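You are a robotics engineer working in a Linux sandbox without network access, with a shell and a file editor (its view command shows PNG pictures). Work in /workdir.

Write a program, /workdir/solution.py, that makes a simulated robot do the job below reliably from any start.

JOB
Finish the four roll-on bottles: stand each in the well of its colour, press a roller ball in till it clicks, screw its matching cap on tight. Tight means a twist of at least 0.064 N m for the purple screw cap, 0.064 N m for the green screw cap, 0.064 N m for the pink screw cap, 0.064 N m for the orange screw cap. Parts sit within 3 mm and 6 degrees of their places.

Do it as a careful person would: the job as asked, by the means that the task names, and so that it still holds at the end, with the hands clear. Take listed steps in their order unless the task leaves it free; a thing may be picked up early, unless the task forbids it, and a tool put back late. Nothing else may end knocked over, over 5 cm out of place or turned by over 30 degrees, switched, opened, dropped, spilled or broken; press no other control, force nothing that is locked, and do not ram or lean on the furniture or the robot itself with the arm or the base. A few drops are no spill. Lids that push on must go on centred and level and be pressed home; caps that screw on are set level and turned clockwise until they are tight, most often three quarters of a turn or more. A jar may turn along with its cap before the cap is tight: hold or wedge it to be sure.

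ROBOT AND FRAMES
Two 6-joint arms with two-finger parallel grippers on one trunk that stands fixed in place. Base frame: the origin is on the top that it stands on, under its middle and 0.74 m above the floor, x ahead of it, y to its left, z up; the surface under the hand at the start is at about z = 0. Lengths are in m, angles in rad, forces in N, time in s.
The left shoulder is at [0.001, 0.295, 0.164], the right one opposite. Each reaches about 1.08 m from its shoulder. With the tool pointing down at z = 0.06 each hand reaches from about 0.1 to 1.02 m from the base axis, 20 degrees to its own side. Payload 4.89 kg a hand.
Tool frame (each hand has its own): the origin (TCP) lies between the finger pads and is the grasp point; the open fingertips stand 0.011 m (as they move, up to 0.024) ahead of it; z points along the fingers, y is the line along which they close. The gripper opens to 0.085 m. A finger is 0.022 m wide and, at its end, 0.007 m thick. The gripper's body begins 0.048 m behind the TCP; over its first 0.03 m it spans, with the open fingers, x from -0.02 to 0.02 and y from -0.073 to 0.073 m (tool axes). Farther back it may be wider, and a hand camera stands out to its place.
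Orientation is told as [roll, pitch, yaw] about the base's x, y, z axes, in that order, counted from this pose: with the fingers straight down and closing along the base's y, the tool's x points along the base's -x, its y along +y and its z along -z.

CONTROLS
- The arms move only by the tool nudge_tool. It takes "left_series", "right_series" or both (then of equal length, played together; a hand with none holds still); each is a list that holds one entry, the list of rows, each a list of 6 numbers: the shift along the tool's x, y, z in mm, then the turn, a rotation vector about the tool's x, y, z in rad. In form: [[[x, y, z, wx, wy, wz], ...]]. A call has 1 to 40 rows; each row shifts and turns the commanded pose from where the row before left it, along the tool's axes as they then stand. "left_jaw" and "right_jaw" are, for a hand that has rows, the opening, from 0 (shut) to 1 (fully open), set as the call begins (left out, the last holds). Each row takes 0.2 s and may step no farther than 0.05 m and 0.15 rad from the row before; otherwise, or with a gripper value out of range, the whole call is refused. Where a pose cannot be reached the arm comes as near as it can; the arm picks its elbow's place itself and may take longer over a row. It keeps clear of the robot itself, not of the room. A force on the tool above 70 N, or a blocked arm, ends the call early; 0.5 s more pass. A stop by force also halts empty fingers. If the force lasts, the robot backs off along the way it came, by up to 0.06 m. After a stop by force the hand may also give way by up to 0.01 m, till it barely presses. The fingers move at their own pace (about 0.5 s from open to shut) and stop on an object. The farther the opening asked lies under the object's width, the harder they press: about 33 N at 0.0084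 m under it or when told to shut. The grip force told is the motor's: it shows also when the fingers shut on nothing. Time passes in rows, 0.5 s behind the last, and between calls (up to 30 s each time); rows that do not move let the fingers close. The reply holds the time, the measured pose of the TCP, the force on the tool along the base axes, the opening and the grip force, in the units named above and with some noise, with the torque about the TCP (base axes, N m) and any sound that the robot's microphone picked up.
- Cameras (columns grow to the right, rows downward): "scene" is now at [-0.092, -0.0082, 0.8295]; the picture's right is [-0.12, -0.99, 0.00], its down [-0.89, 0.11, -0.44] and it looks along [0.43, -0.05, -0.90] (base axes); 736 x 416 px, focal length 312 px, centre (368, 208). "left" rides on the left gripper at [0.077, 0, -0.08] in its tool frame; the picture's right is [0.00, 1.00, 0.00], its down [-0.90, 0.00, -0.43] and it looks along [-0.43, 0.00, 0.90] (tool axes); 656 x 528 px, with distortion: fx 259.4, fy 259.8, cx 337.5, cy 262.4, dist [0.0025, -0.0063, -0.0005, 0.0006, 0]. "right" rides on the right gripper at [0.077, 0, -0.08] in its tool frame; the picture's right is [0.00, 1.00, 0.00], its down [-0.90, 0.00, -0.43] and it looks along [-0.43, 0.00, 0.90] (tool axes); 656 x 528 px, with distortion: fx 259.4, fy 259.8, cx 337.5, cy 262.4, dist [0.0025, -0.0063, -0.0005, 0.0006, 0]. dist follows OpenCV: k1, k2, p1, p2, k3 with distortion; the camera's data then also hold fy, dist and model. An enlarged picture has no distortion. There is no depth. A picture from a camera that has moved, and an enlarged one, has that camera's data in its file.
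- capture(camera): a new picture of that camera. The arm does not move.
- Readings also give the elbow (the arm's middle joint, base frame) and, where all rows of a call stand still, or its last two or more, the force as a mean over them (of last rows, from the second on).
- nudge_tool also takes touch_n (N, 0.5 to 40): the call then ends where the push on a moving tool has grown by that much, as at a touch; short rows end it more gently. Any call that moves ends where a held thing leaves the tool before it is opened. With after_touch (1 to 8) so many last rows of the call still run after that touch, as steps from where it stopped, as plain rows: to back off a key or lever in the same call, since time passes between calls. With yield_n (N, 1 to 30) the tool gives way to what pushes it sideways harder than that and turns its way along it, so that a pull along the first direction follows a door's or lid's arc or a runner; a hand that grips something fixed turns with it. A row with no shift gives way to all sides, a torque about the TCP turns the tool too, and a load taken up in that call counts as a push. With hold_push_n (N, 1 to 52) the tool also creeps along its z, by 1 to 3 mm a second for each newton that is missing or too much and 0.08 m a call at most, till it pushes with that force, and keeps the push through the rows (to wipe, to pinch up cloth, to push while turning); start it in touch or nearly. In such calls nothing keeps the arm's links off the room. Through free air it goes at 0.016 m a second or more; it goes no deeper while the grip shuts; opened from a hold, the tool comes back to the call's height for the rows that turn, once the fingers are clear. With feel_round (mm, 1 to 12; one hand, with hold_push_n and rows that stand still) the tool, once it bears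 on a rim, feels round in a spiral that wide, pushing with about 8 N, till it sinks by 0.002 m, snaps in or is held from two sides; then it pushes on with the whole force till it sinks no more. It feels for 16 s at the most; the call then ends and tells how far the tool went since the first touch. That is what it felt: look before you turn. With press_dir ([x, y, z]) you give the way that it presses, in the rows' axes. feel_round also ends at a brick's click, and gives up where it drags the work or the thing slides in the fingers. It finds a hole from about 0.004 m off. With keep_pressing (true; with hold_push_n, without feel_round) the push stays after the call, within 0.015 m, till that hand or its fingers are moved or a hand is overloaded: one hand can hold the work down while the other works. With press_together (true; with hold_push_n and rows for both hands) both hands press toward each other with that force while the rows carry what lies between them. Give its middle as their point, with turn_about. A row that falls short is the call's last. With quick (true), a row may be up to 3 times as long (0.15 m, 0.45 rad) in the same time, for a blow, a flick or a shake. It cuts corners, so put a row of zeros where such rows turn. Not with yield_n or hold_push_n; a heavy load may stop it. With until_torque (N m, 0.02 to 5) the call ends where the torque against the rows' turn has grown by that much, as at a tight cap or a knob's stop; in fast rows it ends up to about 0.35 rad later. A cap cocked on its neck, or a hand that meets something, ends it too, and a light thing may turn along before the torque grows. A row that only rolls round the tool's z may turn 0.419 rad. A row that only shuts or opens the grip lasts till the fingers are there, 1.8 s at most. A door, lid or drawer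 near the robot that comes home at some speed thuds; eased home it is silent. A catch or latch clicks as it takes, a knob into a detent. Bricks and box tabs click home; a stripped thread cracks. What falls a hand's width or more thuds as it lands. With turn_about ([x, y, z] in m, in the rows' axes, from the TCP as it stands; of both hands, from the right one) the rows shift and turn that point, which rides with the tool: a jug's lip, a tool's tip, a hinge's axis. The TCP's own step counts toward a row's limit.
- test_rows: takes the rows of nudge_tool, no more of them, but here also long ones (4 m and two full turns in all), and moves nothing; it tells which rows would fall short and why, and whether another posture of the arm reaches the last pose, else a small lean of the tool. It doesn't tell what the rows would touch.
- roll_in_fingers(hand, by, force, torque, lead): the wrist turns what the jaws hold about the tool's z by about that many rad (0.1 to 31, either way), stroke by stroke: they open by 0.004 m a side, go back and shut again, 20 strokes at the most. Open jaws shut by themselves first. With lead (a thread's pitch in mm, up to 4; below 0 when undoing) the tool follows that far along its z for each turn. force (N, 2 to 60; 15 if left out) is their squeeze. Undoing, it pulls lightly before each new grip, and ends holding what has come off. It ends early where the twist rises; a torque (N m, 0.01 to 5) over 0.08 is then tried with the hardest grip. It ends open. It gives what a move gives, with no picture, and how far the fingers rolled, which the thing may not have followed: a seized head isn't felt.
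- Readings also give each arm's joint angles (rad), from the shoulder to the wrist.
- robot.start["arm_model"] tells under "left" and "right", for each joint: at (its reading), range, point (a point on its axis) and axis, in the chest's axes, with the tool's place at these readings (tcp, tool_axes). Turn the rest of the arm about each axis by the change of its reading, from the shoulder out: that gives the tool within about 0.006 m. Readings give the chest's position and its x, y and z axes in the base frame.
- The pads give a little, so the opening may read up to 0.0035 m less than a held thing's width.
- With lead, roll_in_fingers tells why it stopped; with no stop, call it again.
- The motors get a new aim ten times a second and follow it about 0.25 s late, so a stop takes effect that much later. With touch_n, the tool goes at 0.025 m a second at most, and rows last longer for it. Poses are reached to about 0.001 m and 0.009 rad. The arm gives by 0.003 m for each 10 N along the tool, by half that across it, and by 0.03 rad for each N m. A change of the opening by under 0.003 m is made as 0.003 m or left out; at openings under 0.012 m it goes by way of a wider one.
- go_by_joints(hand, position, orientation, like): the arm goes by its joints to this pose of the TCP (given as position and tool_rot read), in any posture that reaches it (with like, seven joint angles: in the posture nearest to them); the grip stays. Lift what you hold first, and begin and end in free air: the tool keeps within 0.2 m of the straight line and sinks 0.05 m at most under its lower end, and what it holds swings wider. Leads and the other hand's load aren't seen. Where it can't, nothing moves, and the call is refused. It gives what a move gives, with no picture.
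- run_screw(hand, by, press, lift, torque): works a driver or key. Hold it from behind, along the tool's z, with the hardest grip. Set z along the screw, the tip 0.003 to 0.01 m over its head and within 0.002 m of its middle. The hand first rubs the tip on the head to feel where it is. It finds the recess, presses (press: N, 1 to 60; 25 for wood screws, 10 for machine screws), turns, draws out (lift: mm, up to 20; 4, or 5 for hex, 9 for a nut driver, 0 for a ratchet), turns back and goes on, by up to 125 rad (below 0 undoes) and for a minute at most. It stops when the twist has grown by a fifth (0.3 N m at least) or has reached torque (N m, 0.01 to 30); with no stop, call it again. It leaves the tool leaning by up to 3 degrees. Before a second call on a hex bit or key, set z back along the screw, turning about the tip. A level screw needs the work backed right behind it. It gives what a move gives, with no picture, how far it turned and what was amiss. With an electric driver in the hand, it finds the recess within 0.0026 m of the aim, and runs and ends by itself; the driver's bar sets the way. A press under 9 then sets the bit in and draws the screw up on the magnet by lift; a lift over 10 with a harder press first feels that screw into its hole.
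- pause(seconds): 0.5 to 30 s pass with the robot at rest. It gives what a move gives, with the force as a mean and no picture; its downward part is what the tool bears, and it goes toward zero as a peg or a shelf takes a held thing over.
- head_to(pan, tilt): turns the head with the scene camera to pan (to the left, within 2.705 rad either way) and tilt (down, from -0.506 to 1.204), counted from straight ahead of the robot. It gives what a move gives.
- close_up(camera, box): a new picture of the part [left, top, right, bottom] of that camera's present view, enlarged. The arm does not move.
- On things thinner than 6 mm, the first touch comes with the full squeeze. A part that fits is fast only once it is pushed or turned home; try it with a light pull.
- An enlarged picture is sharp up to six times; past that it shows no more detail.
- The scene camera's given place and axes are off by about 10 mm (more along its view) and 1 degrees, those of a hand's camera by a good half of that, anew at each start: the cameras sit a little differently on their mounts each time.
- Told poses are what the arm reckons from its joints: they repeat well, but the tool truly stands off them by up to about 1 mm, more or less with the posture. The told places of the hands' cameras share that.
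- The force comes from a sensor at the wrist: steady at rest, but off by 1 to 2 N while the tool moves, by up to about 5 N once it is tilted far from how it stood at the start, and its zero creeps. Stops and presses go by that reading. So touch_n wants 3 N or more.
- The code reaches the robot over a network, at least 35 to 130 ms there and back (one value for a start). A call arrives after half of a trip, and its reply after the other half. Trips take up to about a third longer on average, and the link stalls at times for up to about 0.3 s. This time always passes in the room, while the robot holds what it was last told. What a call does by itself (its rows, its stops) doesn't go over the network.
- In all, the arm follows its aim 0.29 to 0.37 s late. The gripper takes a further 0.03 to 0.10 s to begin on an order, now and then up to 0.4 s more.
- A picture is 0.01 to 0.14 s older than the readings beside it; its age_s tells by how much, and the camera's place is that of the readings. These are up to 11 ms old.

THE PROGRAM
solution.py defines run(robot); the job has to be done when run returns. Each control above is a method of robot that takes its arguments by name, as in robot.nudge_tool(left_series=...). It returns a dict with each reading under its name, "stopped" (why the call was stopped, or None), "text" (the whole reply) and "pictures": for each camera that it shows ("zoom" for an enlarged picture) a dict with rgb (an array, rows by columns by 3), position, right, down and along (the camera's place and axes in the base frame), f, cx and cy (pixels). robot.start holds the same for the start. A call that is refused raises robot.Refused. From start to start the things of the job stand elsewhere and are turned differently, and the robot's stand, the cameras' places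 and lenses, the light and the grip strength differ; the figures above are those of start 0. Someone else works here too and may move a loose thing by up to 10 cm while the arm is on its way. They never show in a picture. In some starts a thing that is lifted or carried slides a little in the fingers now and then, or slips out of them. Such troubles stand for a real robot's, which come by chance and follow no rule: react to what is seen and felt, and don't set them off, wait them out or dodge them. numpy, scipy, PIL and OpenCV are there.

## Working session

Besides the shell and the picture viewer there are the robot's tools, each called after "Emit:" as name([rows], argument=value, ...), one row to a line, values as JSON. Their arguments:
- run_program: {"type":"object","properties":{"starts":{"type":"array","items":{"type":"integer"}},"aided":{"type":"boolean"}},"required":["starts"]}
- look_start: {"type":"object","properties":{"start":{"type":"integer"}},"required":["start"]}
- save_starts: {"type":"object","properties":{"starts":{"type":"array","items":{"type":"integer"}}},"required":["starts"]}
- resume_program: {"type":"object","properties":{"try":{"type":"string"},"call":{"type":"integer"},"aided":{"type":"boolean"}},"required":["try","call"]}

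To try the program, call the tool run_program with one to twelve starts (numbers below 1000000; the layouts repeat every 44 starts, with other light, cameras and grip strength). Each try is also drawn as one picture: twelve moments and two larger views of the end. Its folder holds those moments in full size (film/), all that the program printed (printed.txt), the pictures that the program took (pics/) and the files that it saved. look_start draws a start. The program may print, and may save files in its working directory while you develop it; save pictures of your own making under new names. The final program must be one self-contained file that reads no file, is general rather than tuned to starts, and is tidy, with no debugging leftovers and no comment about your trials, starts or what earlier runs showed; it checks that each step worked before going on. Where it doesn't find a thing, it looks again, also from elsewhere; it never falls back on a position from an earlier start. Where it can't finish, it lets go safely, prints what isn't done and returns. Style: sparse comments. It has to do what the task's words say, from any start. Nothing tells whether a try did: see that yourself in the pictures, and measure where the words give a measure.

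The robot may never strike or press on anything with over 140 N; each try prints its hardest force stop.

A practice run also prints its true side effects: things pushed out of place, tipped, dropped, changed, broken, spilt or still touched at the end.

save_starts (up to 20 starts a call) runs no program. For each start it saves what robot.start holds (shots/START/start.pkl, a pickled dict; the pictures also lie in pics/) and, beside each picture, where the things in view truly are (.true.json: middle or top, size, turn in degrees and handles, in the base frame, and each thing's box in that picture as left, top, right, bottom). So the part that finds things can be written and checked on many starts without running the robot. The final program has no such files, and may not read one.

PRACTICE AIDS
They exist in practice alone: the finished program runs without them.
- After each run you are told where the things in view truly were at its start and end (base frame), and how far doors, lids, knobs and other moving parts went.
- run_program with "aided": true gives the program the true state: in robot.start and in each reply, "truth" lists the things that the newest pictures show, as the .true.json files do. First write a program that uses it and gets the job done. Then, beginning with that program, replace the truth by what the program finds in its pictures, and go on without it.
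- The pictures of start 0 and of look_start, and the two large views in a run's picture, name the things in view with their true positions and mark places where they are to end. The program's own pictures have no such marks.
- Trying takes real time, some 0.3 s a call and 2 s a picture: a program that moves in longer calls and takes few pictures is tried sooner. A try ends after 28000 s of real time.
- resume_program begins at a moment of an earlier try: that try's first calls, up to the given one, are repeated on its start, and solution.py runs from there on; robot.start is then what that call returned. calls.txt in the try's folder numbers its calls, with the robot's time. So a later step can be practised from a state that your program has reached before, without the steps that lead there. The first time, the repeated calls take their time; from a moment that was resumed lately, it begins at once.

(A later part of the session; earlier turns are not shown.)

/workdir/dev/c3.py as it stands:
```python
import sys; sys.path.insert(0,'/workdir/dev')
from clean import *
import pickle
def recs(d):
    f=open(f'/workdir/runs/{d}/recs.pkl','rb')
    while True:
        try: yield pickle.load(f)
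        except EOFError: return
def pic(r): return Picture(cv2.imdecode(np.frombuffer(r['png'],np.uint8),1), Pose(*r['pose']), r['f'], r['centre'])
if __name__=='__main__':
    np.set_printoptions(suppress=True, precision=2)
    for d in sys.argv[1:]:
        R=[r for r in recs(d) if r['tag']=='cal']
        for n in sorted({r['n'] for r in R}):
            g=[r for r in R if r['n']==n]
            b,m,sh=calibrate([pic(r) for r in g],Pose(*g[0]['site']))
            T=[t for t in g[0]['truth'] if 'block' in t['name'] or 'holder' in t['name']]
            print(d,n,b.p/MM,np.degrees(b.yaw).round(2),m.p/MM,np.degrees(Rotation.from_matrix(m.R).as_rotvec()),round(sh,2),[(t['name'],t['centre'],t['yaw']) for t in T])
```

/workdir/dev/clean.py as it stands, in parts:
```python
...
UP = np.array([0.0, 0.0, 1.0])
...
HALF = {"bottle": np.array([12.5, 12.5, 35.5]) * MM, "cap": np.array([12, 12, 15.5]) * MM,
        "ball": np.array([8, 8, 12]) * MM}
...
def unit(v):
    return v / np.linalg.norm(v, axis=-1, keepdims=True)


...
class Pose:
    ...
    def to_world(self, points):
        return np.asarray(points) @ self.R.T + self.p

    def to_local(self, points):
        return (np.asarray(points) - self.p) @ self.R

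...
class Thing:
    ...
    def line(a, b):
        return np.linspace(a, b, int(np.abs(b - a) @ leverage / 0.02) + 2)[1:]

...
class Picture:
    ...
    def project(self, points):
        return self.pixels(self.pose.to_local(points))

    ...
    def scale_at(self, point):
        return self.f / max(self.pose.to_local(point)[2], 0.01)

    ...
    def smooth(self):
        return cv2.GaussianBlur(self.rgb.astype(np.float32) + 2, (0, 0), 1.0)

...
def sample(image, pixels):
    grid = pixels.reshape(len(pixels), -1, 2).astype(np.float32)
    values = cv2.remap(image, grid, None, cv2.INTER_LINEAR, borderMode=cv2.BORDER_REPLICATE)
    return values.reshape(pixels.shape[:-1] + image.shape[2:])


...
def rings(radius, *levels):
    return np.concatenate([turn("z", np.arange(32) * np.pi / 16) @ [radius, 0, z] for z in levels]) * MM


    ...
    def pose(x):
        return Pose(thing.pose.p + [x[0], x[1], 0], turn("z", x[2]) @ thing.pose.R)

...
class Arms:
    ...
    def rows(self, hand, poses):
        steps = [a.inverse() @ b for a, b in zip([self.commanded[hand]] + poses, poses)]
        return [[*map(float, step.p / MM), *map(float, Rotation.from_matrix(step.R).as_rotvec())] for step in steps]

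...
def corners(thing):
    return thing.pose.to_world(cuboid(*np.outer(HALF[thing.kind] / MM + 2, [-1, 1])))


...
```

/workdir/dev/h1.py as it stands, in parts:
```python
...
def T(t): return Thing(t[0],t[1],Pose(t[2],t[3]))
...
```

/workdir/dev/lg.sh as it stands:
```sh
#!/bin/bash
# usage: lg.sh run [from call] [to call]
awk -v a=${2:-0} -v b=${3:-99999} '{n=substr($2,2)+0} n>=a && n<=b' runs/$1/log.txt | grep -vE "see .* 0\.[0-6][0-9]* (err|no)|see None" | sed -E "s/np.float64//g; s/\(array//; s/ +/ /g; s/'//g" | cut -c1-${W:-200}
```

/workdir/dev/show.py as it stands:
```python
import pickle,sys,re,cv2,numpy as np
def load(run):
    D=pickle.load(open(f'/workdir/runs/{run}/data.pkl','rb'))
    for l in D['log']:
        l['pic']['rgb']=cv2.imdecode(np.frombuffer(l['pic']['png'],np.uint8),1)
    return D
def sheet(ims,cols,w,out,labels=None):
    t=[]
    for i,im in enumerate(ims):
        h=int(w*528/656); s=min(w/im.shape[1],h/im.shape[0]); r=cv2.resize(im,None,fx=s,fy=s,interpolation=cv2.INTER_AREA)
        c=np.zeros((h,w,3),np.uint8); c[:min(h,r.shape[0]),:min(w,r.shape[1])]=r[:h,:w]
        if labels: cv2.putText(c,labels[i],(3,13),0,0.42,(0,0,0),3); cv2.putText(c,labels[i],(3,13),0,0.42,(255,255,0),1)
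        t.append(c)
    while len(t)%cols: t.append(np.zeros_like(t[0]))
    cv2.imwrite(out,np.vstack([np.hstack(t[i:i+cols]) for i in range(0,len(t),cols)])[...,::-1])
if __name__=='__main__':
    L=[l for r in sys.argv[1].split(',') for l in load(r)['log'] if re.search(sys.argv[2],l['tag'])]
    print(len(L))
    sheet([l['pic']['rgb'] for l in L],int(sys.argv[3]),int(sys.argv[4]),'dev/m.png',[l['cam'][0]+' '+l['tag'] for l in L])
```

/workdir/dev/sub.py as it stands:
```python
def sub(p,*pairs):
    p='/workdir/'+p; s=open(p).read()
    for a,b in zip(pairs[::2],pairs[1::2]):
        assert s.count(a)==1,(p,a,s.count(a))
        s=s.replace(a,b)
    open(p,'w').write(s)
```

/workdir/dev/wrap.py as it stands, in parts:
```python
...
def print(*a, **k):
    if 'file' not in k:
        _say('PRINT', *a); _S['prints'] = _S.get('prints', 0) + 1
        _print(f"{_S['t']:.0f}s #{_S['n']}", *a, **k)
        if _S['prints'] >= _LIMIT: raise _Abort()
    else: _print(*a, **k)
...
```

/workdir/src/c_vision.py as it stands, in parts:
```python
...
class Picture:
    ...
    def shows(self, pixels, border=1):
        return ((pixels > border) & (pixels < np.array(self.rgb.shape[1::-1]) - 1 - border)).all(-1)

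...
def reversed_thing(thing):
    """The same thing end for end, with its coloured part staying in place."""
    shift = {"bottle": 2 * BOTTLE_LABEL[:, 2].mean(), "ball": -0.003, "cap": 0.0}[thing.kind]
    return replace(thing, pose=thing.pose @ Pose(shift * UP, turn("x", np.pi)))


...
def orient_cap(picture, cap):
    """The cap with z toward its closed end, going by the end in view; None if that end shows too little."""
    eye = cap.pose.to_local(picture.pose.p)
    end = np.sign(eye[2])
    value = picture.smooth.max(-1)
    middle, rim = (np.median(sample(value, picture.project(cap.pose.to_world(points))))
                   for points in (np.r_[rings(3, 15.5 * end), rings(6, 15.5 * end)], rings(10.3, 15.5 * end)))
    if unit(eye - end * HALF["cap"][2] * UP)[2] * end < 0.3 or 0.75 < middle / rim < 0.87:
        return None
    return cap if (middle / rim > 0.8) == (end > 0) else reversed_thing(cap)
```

View /workdir/dev/m.png

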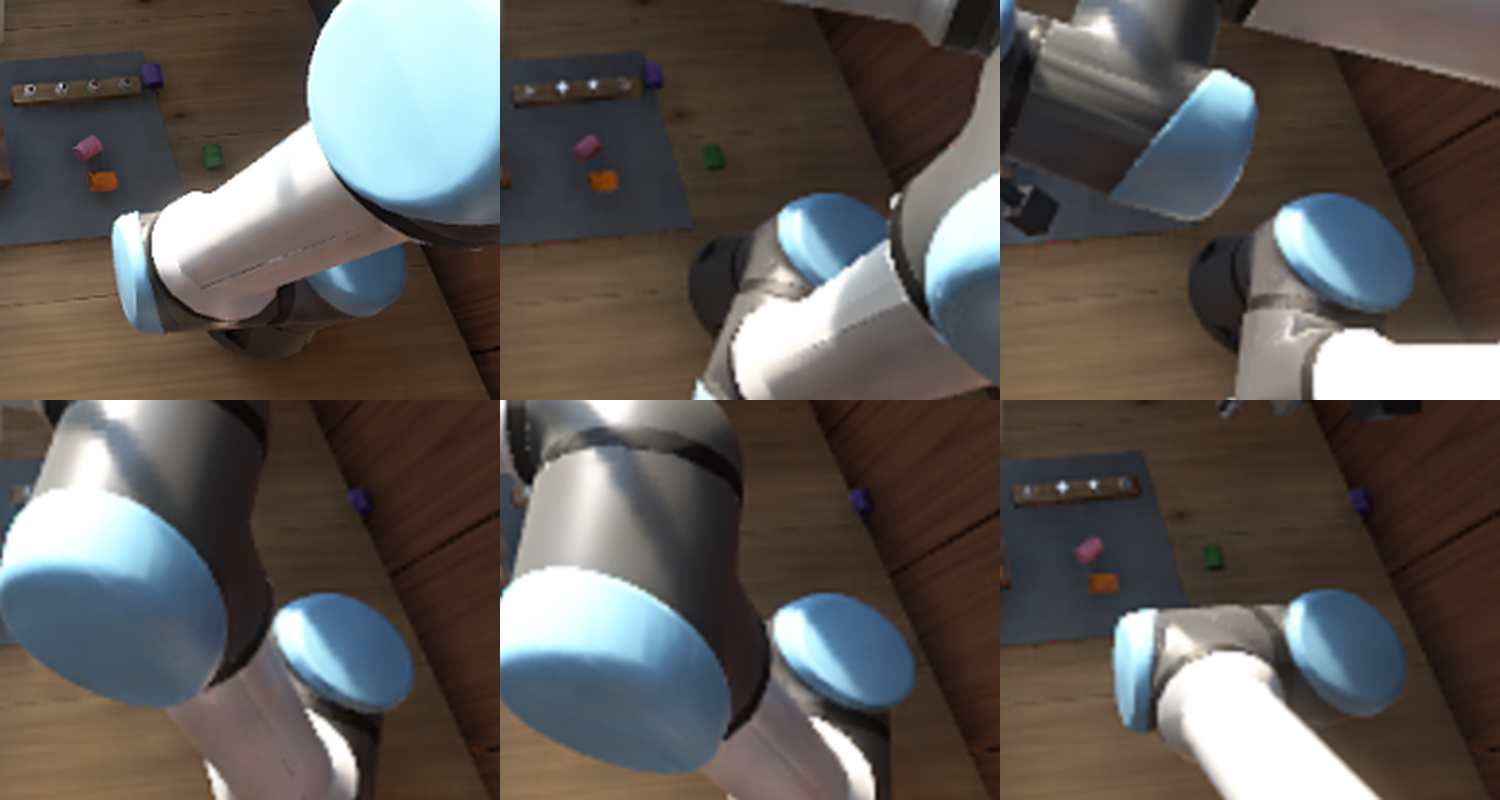

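```bash
cd /workdir && grep -l -i "crack" runs/*/log.txt runs/*/printed.txt 2>/dev/null | head; echo ---; W=150 dev/lg.sh 027_start23 108 165; echo; W=150 dev/lg.sh 027_start27 385 410
```

```text
---
 119.2 #114 see (orange bottle, upright) 0.84 err [ 0.8 0.3 -0.5] tilt 0
 119.2 #114 plan orange bottle upright seat left cost -1.3 down -1.0 cpu 0.0
 126.3 #117 l 12 {touch_n: 7} [211.6 86.2 69.6] F [1.2, 0.2, -0.2] Tz -0.01 w 0.0407 []
 129.1 #119 stand_bottle left
 133.2 #122 l 21 {touch_n: 9} [310.9 -61.2 123.5] F [0.7, 0.0, 1.4] Tz 0.0 w 0.0248 [stopped in row 7 (left hand): the force on the tool changed by as
 135.6 #124 l 18 {touch_n: 9} [311.6 -60.2 123. ] F [0.3, 0.4, 1.8] Tz 0.0 w 0.0248 [stopped in row 4 (left hand): the force on the tool changed by as
 138.1 #126 l 18 {touch_n: 9} [310.5 -60.5 123.4] F [0.4, -0.1, 0.7] Tz 0.01 w 0.0248 [stopped in row 4 (left hand): the force on the tool changed by 
 140.5 #128 l 18 {touch_n: 9} [311.2 -61.6 123.5] F [1.3, 0.9, 0.8] Tz -0.02 w 0.0248 [stopped in row 4 (left hand): the force on the tool changed by 
 142.9 #130 l 18 {touch_n: 9} [311.3 -59.6 122.6] F [0.7, -0.1, 0.9] Tz 0.0 w 0.0248 [stopped in row 4 (left hand): the force on the tool changed by a
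 145.4 #132 l 18 {touch_n: 9} [311.6 -61.4 123.3] F [0.0, -0.4, 0.9] Tz 0.0 w 0.0248 [stopped in row 4 (left hand): the force on the tool changed by a
 147.9 #134 l 18 {touch_n: 9} [311. -62.6 123.7] F [0.2, -1.1, 1.2] Tz 0.0 w 0.0248 [stopped in row 4 (left hand): the force on the tool changed by as
 150.4 #136 l 18 {touch_n: 9} [311.6 -58.4 122.3] F [0.7, 0.7, 1.5] Tz 0.01 w 0.0248 [stopped in row 4 (left hand): the force on the tool changed by a
 152.8 #138 l 18 {touch_n: 9} [310.3 -59.3 122.7] F [1.1, -0.3, 0.8] Tz 0.0 w 0.0248 [stopped in row 4 (left hand): the force on the tool changed by a
 153.9 #139 PRINT orange bottle: it did not go into its seat
 153.9 #139 empty_hands
 153.9 #139 put_down left shift
 158.3 #142 l 19 {touch_n: 4} [ 313.1 -185.6 91.5] F [1.5, 0.4, 0.7] Tz 0.0 w 0.0248 [stopped in row 8 (left hand): the force on the tool changed by a
 160.9 #144 plan orange bottle upright seat left cost -1.4 down -1.0 cpu 0.0
 162.5 #148 see (orange bottle, upright) 0.89 err [ 0.8 -0.5 -0.5] tilt 0
 162.5 #148 plan orange bottle upright seat left cost 0.1 down -1.0 cpu 0.0
 164.1 #153 see (orange bottle, upright) 0.91 err [ 0.6 -0.7 -0.5] tilt 0
 164.1 #153 plan orange bottle upright seat left cost -1.4 down -1.0 cpu 0.0
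 169.1 #156 l 11 {touch_n: 7} [ 317.7 -193. 69.2] F [1.2, -0.5, 0.0] Tz -0.01 w 0.0407 []
 171.7 #158 stand_bottle left
 178.7 #161 l 22 {touch_n: 9} [311.8 -61.5 81.8] F [0.7, -0.6, 0.5] Tz 0.0 w 0.0248 [stopped in row 22 (left hand): the force on the tool changed by a
 178.7 #161 lowered to 0.0
 181.2 #164 seated orange bottle [ 0.2 -0.2 0. ] 0.1 0.91 err [ 0.3 0.3 -0.5] tilt 0
 181.2 #164 bring_home (ball, 0)
 181.2 #164 plan roller ball upright seat left cost 0.8 down -1.0 cpu 0.0

 555.5 #387 see (orange cap, upright) 0.9 err [-0.2 -0.5 -0.5] tilt 180
 555.5 #387 plan orange cap inverted tip right cost 1.0 down -0.79 cpu 0.2
 558.5 #391 see (orange cap, upright) 0.98 err [-0.2 -0.6 -0.5] tilt 180
 558.5 #391 plan orange cap inverted tip right cost -0.6 down -0.79 cpu 0.2
 563.5 #394 r 12 {touch_n: 7} [352.7 -25.6 41.3] F [0.4, -1.3, 1.2] Tz -0.01 w 0.0403 []
 566.0 #396 put_down right tip
 566.0 #396 PRINT orange cap: there is no room to set it down
 566.0 #396 empty_hands
 566.0 #396 put_down right shift
 574.4 #399 r 19 {touch_n: 4} [376.6 216. 41.5] F [-0.5, -1.3, 0.8] Tz 0.17 w 0.0241 [stopped in row 17 (right hand): the force on the tool changed by
 577.1 #401 plan orange cap inverted tip right cost -0.7 down -0.79 cpu 0.2
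 578.8 #405 see (orange cap, upright) 0.97 err [-0. -0.8 -0.5] tilt 180
 578.8 #405 plan orange cap inverted tip right cost -0.7 down -0.79 cpu 0.2
 583.6 #408 r 12 {touch_n: 7} [376.9 216.1 40.9] F [-0.1, -0.9, 0.2] Tz 0.13 w 0.0399 []
 586.1 #410 put_down right tip
```

```bash
cd /workdir && grep -E "plan|put_down|NO ROUTE|test_rows|bring_home" runs/027_start38/log.txt | cut -c1-120 | awk '{k=$3" "$4" "$5" "$6" "$7" "$8; if(k!=p) print; p=k}'; echo; for r in runs/027_*; do grep -E " [lr] 4 \{\}" $r/log.txt | sed -E 's/.*Tz ([-0-9.]+).*/\1/' | tr '\n' ' '; echo; done
```

```text
  51.6 #65 bring_home ('bottle', 1)
  51.6 #65   plan green bottle upright seat right cost 1.2 down -1.0 cpu 0.0
  95.1 #83 bring_home ('bottle', 2)
  95.1 #83   plan pink bottle upright seat left cost 1.2 down -1.0 cpu 0.0
 125.9 #106 bring_home ('bottle', 0)
 125.9 #106   plan purple bottle lying shift right cost 5.4 down -0.71 cpu 0.2
 139.1 #114   test_rows right hand would fall short: row 2, 3 (row 2: the arm would meet the robot's body; short by 0.02
 139.1 #114   plan purple bottle lying shift right cost 5.0 down -0.5 cpu 0.1
 142.2 #120   test_rows right hand would fall short: row 3 (row 3: the arm would meet the robot's body; short by 0.059 m
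 142.2 #120   plan purple bottle lying shift right cost 4.9 down -0.87 cpu 0.2
 146.6 #127   test_rows right hand would fall short: row 2, 3 (row 2: the arm would meet the robot's body; short by 0.05
 146.6 #127   plan purple bottle lying shift right cost 5.0 down -0.71 cpu 0.2
 155.1 #133   test_rows right hand would fall short: row 2, 3 (row 2: the arm would meet the robot's body; short by 0.02
 155.1 #133   plan purple bottle lying shift right cost 5.0 down -0.87 cpu 0.2
 158.6 #139   test_rows right hand would fall short: row 2, 3 (row 2: the arm would meet the robot's body; short by 0.05
 158.6 #139   plan purple bottle lying shift right cost 8.8 down -0.91 cpu 0.2
 174.0 #149 put_down right shift
 185.5 #155   plan purple bottle lying shift right cost 1.7 down -1.0 cpu 0.4
 189.5 #161   plan purple bottle lying tip right cost 3.9 down -0.87 cpu 0.0
 202.1 #171 put_down right tip
 213.9 #176   plan purple bottle upright seat right cost 0.5 down -1.0 cpu 0.0
 235.0 #192 bring_home ('bottle', 3)
 235.0 #192   plan orange bottle lying tip left cost 2.3 down -0.71 cpu 0.0
 249.9 #203 put_down left tip
 263.6 #208   plan orange bottle upright seat left cost 0.5 down -1.0 cpu 0.0
 285.1 #223 bring_home ('ball', 0)
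 285.1 #223   plan roller ball upright seat left cost 0.8 down -1.0 cpu 0.0
 309.1 #242 bring_home ('ball', 1)
 309.1 #242   plan roller ball upright seat left cost 1.2 down -1.0 cpu 0.0
 334.8 #261 bring_home ('ball', 2)
 334.8 #261   plan roller ball upright seat left cost 1.2 down -1.0 cpu 0.0
 357.9 #278 bring_home ('ball', 3)
 357.9 #278   plan roller ball upright seat left cost 1.5 down -1.0 cpu 0.0
 380.9 #295 bring_home ('cap', 0)
 391.7 #300   plan purple cap lying shift right cost 2.5 down -1.0 cpu 0.3
 405.2 #309 put_down right shift
 417.8 #315   plan purple cap lying tip right cost 1.4 down -0.71 cpu 0.1
 429.7 #324 put_down right tip
 442.6 #329   plan purple cap upright seat right cost 0.3 down -1.0 cpu 0.1
 500.3 #363 bring_home ('cap', 1)
 502.9 #366   plan green cap lying tip left cost 4.4 down -0.71 cpu 0.0
 534.1 #379 put_down left tip
 545.7 #384   plan green cap upright seat left cost 0.3 down -1.0 cpu 0.1
 601.4 #417 bring_home ('cap', 2)
 602.7 #420   plan pink cap lying shift left cost 0.3 down -1.0 cpu 0.6
 614.7 #431 put_down left shift
 626.5 #437   plan pink cap lying shift left cost -1.4 down -1.0 cpu 0.7
 637.4 #446 put_down left shift
 649.0 #452   plan pink cap lying tip left cost 1.1 down -0.71 cpu 0.1
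 659.1 #461 put_down left tip
 671.5 #466   plan pink cap upright seat left cost 0.3 down -1.0 cpu 0.1
 728.5 #500 bring_home ('cap', 3)
 738.8 #505   plan orange cap lying tip right cost 1.5 down -0.71 cpu 0.1
 752.5 #514 put_down right tip
 768.3 #519   plan orange cap upright seat right cost 0.3 down -1.0 cpu 0.1

0.04 0.03 0.04 0.15 0.02 0.13 0.42 0.04 0.16 0.01 0.14 0.18 
0.0 -0.01 0.01 0.01 0.12 0.42 0.0 0.48 0.0 0.15 0.01 0.33 
0.01 0.03 -0.04 0.0 0.11 0.35 -0.01 0.11 0.37 0.0 0.42 -0.01 0.1 0.28 
0.01 0.02 0.01 0.12 0.12 0.31 -0.01 0.09 0.1 0.27 -0.01 0.3 0.0 0.26 
0.05 0.01 0.03 0.0 0.13 0.17 0.02 0.14 0.5 0.03 0.15 0.05 0.15 
0.02 0.01 0.02 0.12 0.36 0.02 0.16 0.03 0.12 0.41 0.01 0.34 
0.02 -0.01 0.0 0.0 0.25 -0.01 0.11 0.3 0.02 0.37 0.0 0.47 
-0.02 0.0 -0.01 0.01 0.13 0.13 0.36 0.02 0.14 0.29 0.0 0.24 
-0.01 -0.02 0.01 0.38 -0.01 0.09 0.26 0.28 0.01 0.07 0.35 
0.0 0.0 -0.01 0.11 0.1 0.32 -0.02 0.11 0.1 0.22 0.01 0.1 0.12 0.25 0.02 0.12 0.2 
0.02 0.11 0.13 0.45 0.01 0.31 -0.01 0.12 0.36 0.04 0.12 0.47 
0.01 -0.02 0.02 0.1 0.33 -0.01 0.24 -0.02 0.09 0.28 0.02 0.13 0.17 
```

```bash
cd /workdir && grep -n "orange cap" runs/027_start27/log.txt | cut -c1-130 | head -20; cat dev/h1.py
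```

```text
33:  41.9 #49   see ('orange cap', 'lying') 0.98 err [-0.8 -0.2  0. ] tilt 90
208: 523.8 #366   see ('orange cap', 'lying') 0.91 err [-0.5 -0.3 -0. ] tilt 90
210: 526.0 #369   see ('orange cap', 'lying') 0.9 err [-0.5 -0.4 -0. ] tilt 90
211: 526.0 #369   plan orange cap lying tip right cost 1.5 down -0.71 cpu 0.1
212: 533.3 #373   see ('orange cap', 'lying') 0.89 err [-1.  -0.5 -0. ] tilt 90
213: 533.3 #373   plan orange cap lying tip right cost -0.5 down -0.71 cpu 0.1
217: 552.3 #383   plan orange cap upright seat right cost 0.3 down -1.0 cpu 0.1
218: 555.5 #387   see ('orange cap', 'upright') 0.9 err [-0.2 -0.5 -0.5] tilt 180
219: 555.5 #387   plan orange cap inverted tip right cost 1.0 down -0.79 cpu 0.2
220: 558.5 #391   see ('orange cap', 'upright') 0.98 err [-0.2 -0.6 -0.5] tilt 180
221: 558.5 #391   plan orange cap inverted tip right cost -0.6 down -0.79 cpu 0.2
224: 566.0 #396 PRINT orange cap: there is no room to set it down
228: 577.1 #401   plan orange cap inverted tip right cost -0.7 down -0.79 cpu 0.2
229: 578.8 #405   see ('orange cap', 'upright') 0.97 err [-0.  -0.8 -0.5] tilt 180
230: 578.8 #405   plan orange cap inverted tip right cost -0.7 down -0.79 cpu 0.2
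234: 601.5 #416   plan orange cap lying tip right cost 1.6 down -0.79 cpu 0.1
235: 606.1 #420   see ('orange cap', 'lying') 0.97 err [-0.5 -0.8 -0. ] tilt 90
236: 606.1 #420   plan orange cap lying tip right cost -0.3 down -0.71 cpu 0.1
240: 626.2 #430   plan orange cap upright seat right cost 0.4 down -1.0 cpu 0.0
241: 629.2 #434   see ('orange cap', 'upright') 0.95 err [ 0.1 -0.9 -0.5] tilt 0
import sys; sys.path.insert(0,'/workdir/dev')
from c3 import *
from show import sheet
def draw(p,t,im,col):
    for sh,pts in patches(t,p.pose.p):
        if sh!='glass': cv2.polylines(im,[cv2.convexHull(p.project(t.pose.to_world(pts)).round().astype(np.int32))],True,col,1,cv2.LINE_AA)
    return im
def T(t): return Thing(t[0],t[1],Pose(t[2],t[3]))
if __name__=='__main__':
    ims=[];lab=[]
    for a in sys.argv[1:]:
        d,ns=a.split(':'); ns=[int(n) for n in ns.split(',')]
        for r in recs(d):
            if r['n'] in ns:
                p=pic(r); im=p.rgb.copy()
                if r['tag']=='held':
                    load=T(r['load']); draw(p,replace(load,pose=Pose(*r['tool'])@load.pose),im,(0,255,255))
                if r.get('thing'): draw(p,T(r['thing']),im,(255,255,0))
                ims.append(im); lab.append(f"{d} {r['n']} {r['tag']} {r.get('score',0):.2f}")
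    sheet(ims,3 if len(ims)<=9 else 4,500 if len(ims)<=9 else 400,'dev/m.png',lab)
```

```bash
cd /workdir && cat dev/c3.py | head -30; python3 dev/h1.py 027_start27:49,366,369,373; python3 - <<'E'
import sys; sys.path.insert(0,'dev')
from h1 import *
for r in recs('027_start27'):
    if r['n'] in (49,366,369,373) and r['tag']=='see':
        p=pic(r); cap=T(r['thing'])
        eye = cap.pose.to_local(p.pose.p); end=np.sign(eye[2]); value=p.smooth.max(-1)
        m,rim=(np.median(sample(value, p.project(cap.pose.to_world(points)))) for points in (np.r_[rings(3, 15.5 * end), rings(6, 15.5 * end)], rings(10.3, 15.5 * end)))
        print(r['n'], unit(eye - end * HALF["cap"][2] * UP)[2] * end, m, rim, m/rim, (end*cap.pose.R[:,2]).round(2))
E
```

```text
import sys; sys.path.insert(0,'/workdir/dev')
from clean import *
import pickle
def recs(d):
    f=open(f'/workdir/runs/{d}/recs.pkl','rb')
    while True:
        try: yield pickle.load(f)
        except EOFError: return
def pic(r): return Picture(cv2.imdecode(np.frombuffer(r['png'],np.uint8),1), Pose(*r['pose']), r['f'], r['centre'])
if __name__=='__main__':
    np.set_printoptions(suppress=True, precision=2)
    for d in sys.argv[1:]:
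        R=[r for r in recs(d) if r['tag']=='cal']
        for n in sorted({r['n'] for r in R}):
            g=[r for r in R if r['n']==n]
            b,m,sh=calibrate([pic(r) for r in g],Pose(*g[0]['site']))
            T=[t for t in g[0]['truth'] if 'block' in t['name'] or 'holder' in t['name']]
            print(d,n,b.p/MM,np.degrees(b.yaw).round(2),m.p/MM,np.degrees(Rotation.from_matrix(m.R).as_rotvec()),round(sh,2),[(t['name'],t['centre'],t['yaw']) for t in T])
49 0.03648112625611855 108.153854 102.22195 1.0580297 [ 0.95 -0.32 -0.  ]
366 0.4633624874955299 81.38284 97.13818 0.83780485 [ 0.95 -0.33 -0.  ]
369 0.37537465240975215 88.24358 95.73059 0.92179084 [ 0.95 -0.31 -0.  ]
373 0.25789968491880744 86.47191 93.81145 0.9217629 [ 0.95 -0.32 -0.  ]
```

View /workdir/dev/m.png

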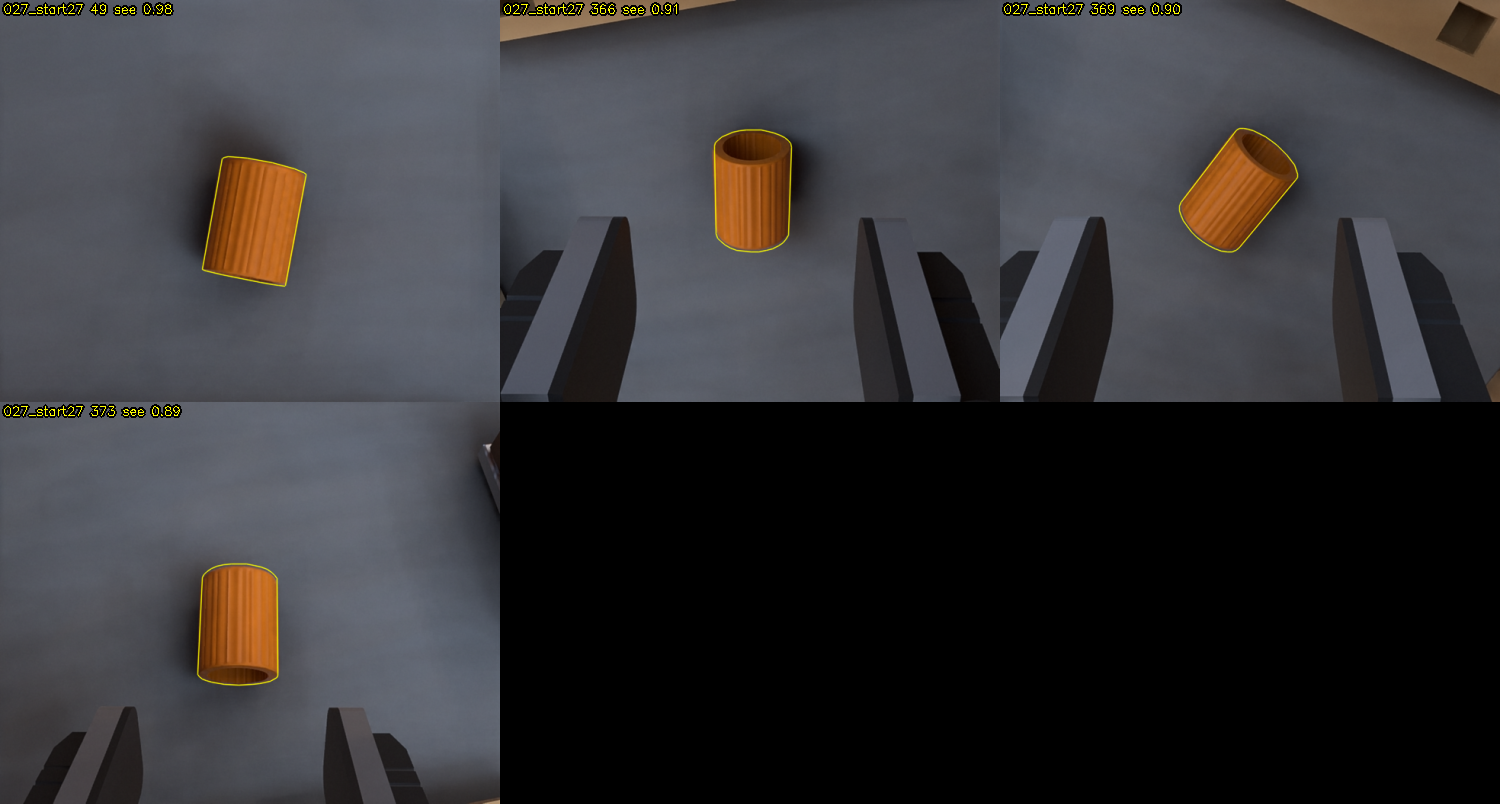

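```bash
cd /workdir && cat > dev/o1.py <<'E'
import sys,glob,os; sys.path.insert(0,'/workdir/dev')
from h1 import *
out=[]
for d in sorted(glob.glob('runs/*/recs.pkl')):
    d=d.split('/')[1]
    try:
        for r in recs(d):
            if r['tag']=='see' and r.get('thing') and r['thing'][0]=='cap' and r['score']>0.7:
                cap=T(r['thing']); tr=[t for t in r['truth'] if 'screw' in t['name'] and np.linalg.norm(cap.pose.p-t['centre'])<0.005]
                if not tr: continue
                p=pic(r); eye=cap.pose.to_local(p.pose.p); end=np.sign(eye[2]); c=unit(eye - end * HALF["cap"][2] * UP)[2] * end
                if c>0.2: out.append((d,r['n'],{k:r[k] for k in ('png','pose','f','centre','thing')},c,tr[0]['tilt']))
    except Exception as e: print(d,e)
pickle.dump(out,open('dev/caps.pkl','wb')); print(len(out))
E
python3 dev/o1.py; ls -la dev/caps.pkl; df -h /workdir | tail -1
```

```text
375
-rw-r--r-- 1 agent agent 142798336 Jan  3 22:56 dev/caps.pkl
/dev/vda        252G  5.3G   76G   7% /
```

```bash
cd /workdir && cat > dev/o2.py <<'E'
import sys; sys.path.insert(0,'/workdir/dev')
from h1 import *
D=pickle.load(open('dev/caps.pkl','rb')); rows=[]
for d,n,r,c,tilt in D:
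    p=pic(r); cap=T(r['thing']); eye=cap.pose.to_local(p.pose.p); end=np.sign(eye[2]); v=p.smooth.max(-1)
    S=lambda rad: sample(v,p.project(cap.pose.to_world(rings(rad,15.5*end))))
    old=np.median(np.r_[S(3),S(6)])/np.median(S(10.3))
    new=np.percentile(np.minimum(S(7),S(5))/S(10.3),20)
    inner=np.r_[S(2),S(4.5),S(7)]; spread=np.percentile(inner,10)/np.percentile(np.r_[inner,S(10.3)],85)
    pts=p.project(corners(cap)); m=pts.mean(0); h=np.ptp(pts,axis=0).max()/2
    im=cv2.resize(cv2.getRectSubPix(p.rgb,(int(2*h),int(2*h)),tuple(m)),(120,120))
    rows.append((old,new,spread,c,tilt,im,d,n,p.scale_at(cap.pose.p)))
pickle.dump(rows,open('/tmp/rows.pkl','wb'))
img=np.full((700,1400,3),255,np.uint8)
for old,new,spread,c,tilt,*_ in rows:
    col=(0,0,255) if tilt>150 else (255,0,0) if tilt<30 else (0,0,0) if c>0.3 else (0,200,0)
    cv2.circle(img,(int(old*550),700-int(new*600)),3,col,1); cv2.circle(img,(700+int(spread*600),700-int(new*600)),3,col,1)
for y in np.arange(0.2,1.1,0.1): cv2.putText(img,f'{y:.1f}',(0,700-int(y*600)),0,0.4,(0,0,0)); cv2.putText(img,f'{y:.1f}',(int(y*550),690),0,0.4,(0,0,0)); cv2.putText(img,f'{y:.1f}',(700+int(y*600),690),0,0.4,(0,0,0))
cv2.imwrite('dev/m.png',img)
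E
python3 dev/o2.py
```

```text
(no output)
```

View /workdir/dev/m.png

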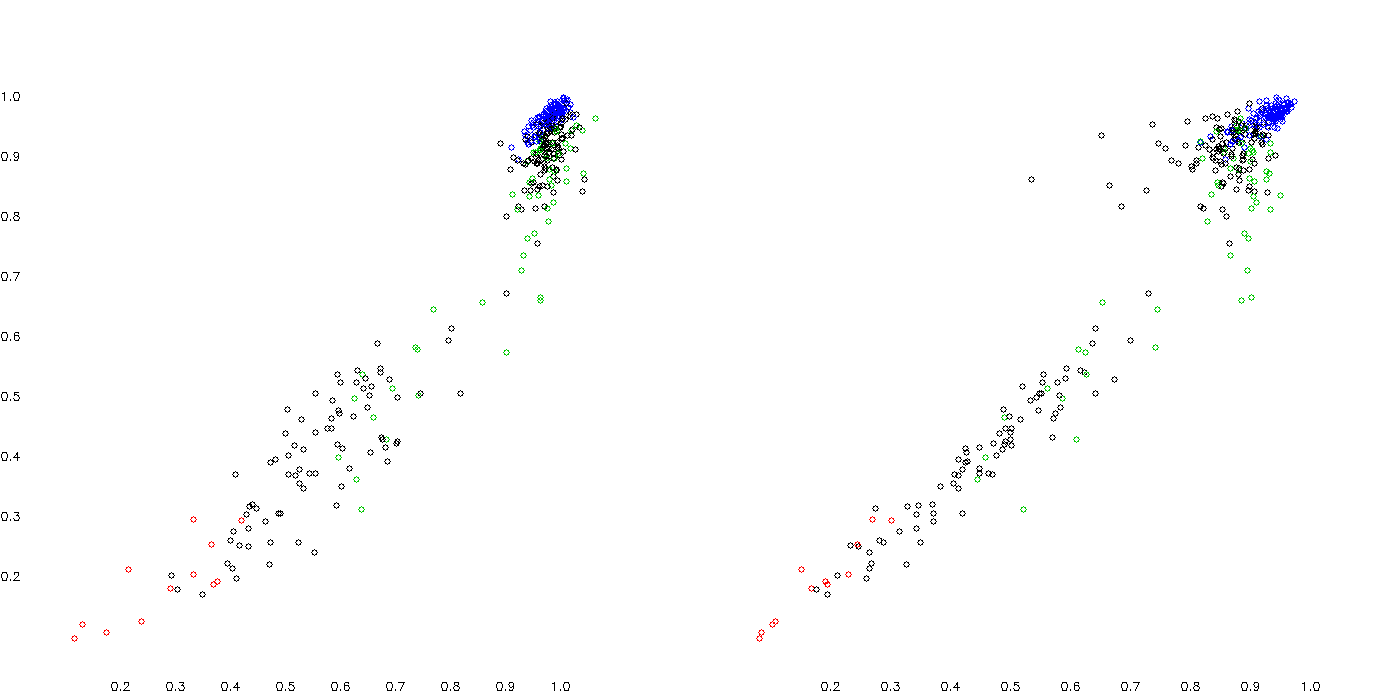

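```bash
cd /workdir && python3 - <<'E'
import pickle,cv2,numpy as np
rows=sorted([r for r in pickle.load(open('/tmp/rows.pkl','rb')) if r[3]>0.3 and 0.53<r[1]<0.87],key=lambda r:r[1])
ims=[]
for r in rows[:36]:
    im=r[5][...,::-1].copy(); cv2.putText(im,f'{r[1]:.2f} {r[3]:.2f}',(2,12),0,0.4,(0,255,255)); ims.append(im)
while len(ims)%12: ims.append(0*ims[0])
cv2.imwrite('dev/m.png',np.vstack([np.hstack(ims[i:i+12]) for i in range(0,len(ims),12)]))
E
```

```text
(no output)
```

View /workdir/dev/m.png

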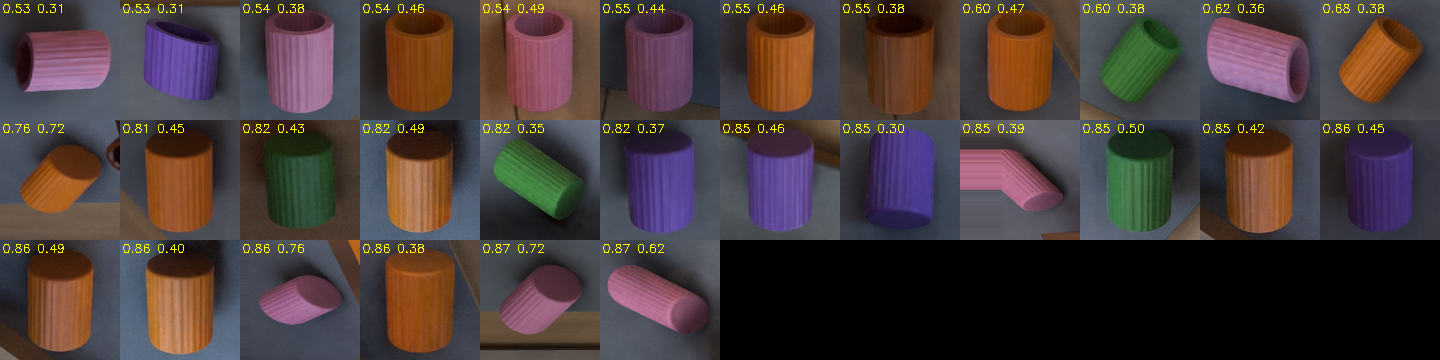

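```bash
cd /workdir && cat dev/sub.py; python3 - <<'E'
import sys; sys.path.insert(0,'dev')
from sub import sub
sub('src/c_vision.py','''    value = picture.smooth.max(-1)
    middle, rim = (np.median(sample(value, picture.project(cap.pose.to_world(points))))
                   for points in (np.r_[rings(3, 15.5 * end), rings(6, 15.5 * end)], rings(10.3, 15.5 * end)))
    if unit(eye - end * HALF["cap"][2] * UP)[2] * end < 0.3 or 0.75 < middle / rim < 0.87:
        return None
    return cap if (middle / rim > 0.8) == (end > 0) else reversed_thing(cap)''','''    *inside, rim = (sample(picture.smooth.max(-1), picture.project(cap.pose.to_world(rings(radius, 15.5 * end))))
                    for radius in (5, 7, 10.3))
    evenness = np.percentile(np.minimum(*inside) / rim, 20)
    if unit(eye - end * HALF["cap"][2] * UP)[2] * end < 0.3 or 0.68 < evenness < 0.79:
        return None
    return cap if (evenness > 0.73) == (end > 0) else reversed_thing(cap)''')
from h1 import *
ims=[]
for d in ('027_start30','027_start21','027_start31','027_start77'):
    R=[r for r in recs(d) if r['tag']=='wide' and r['site'] and r['camera']!='scene']
    g=np.stack(np.meshgrid(np.arange(-0.75,0.75,0.002),np.arange(0.55,-0.45,-0.002),[0]),-1)[:,:,0]
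    best=sorted(R,key=lambda r:-pic(r).shows(pic(r).project(Pose(*r['site']).to_world(np.array([[x,0.42,0] for x in np.linspace(-.6,.65,8)]+[[0.65,y,0] for y in np.linspace(-.3,.42,12)])))).sum())[0]
    p=pic(best); im=sample(p.rgb,p.project(Pose(*best['site']).to_world(g))).copy()
    for x in range(0,750,40): cv2.line(im,(x,65),(x+10,65),(0,255,0))
    for y in range(0,500,40): cv2.line(im,(700,y),(700,y+10),(0,255,0)); cv2.line(im,(50,y),(50,y+10),(0,255,0))
    ims.append(im[...,::-1])
cv2.imwrite('dev/m.png',np.vstack([np.hstack(ims[:2]),np.hstack(ims[2:])]))
E
```

```text
def sub(p,*pairs):
    p='/workdir/'+p; s=open(p).read()
    for a,b in zip(pairs[::2],pairs[1::2]):
        assert s.count(a)==1,(p,a,s.count(a))
        s=s.replace(a,b)
    open(p,'w').write(s)
```

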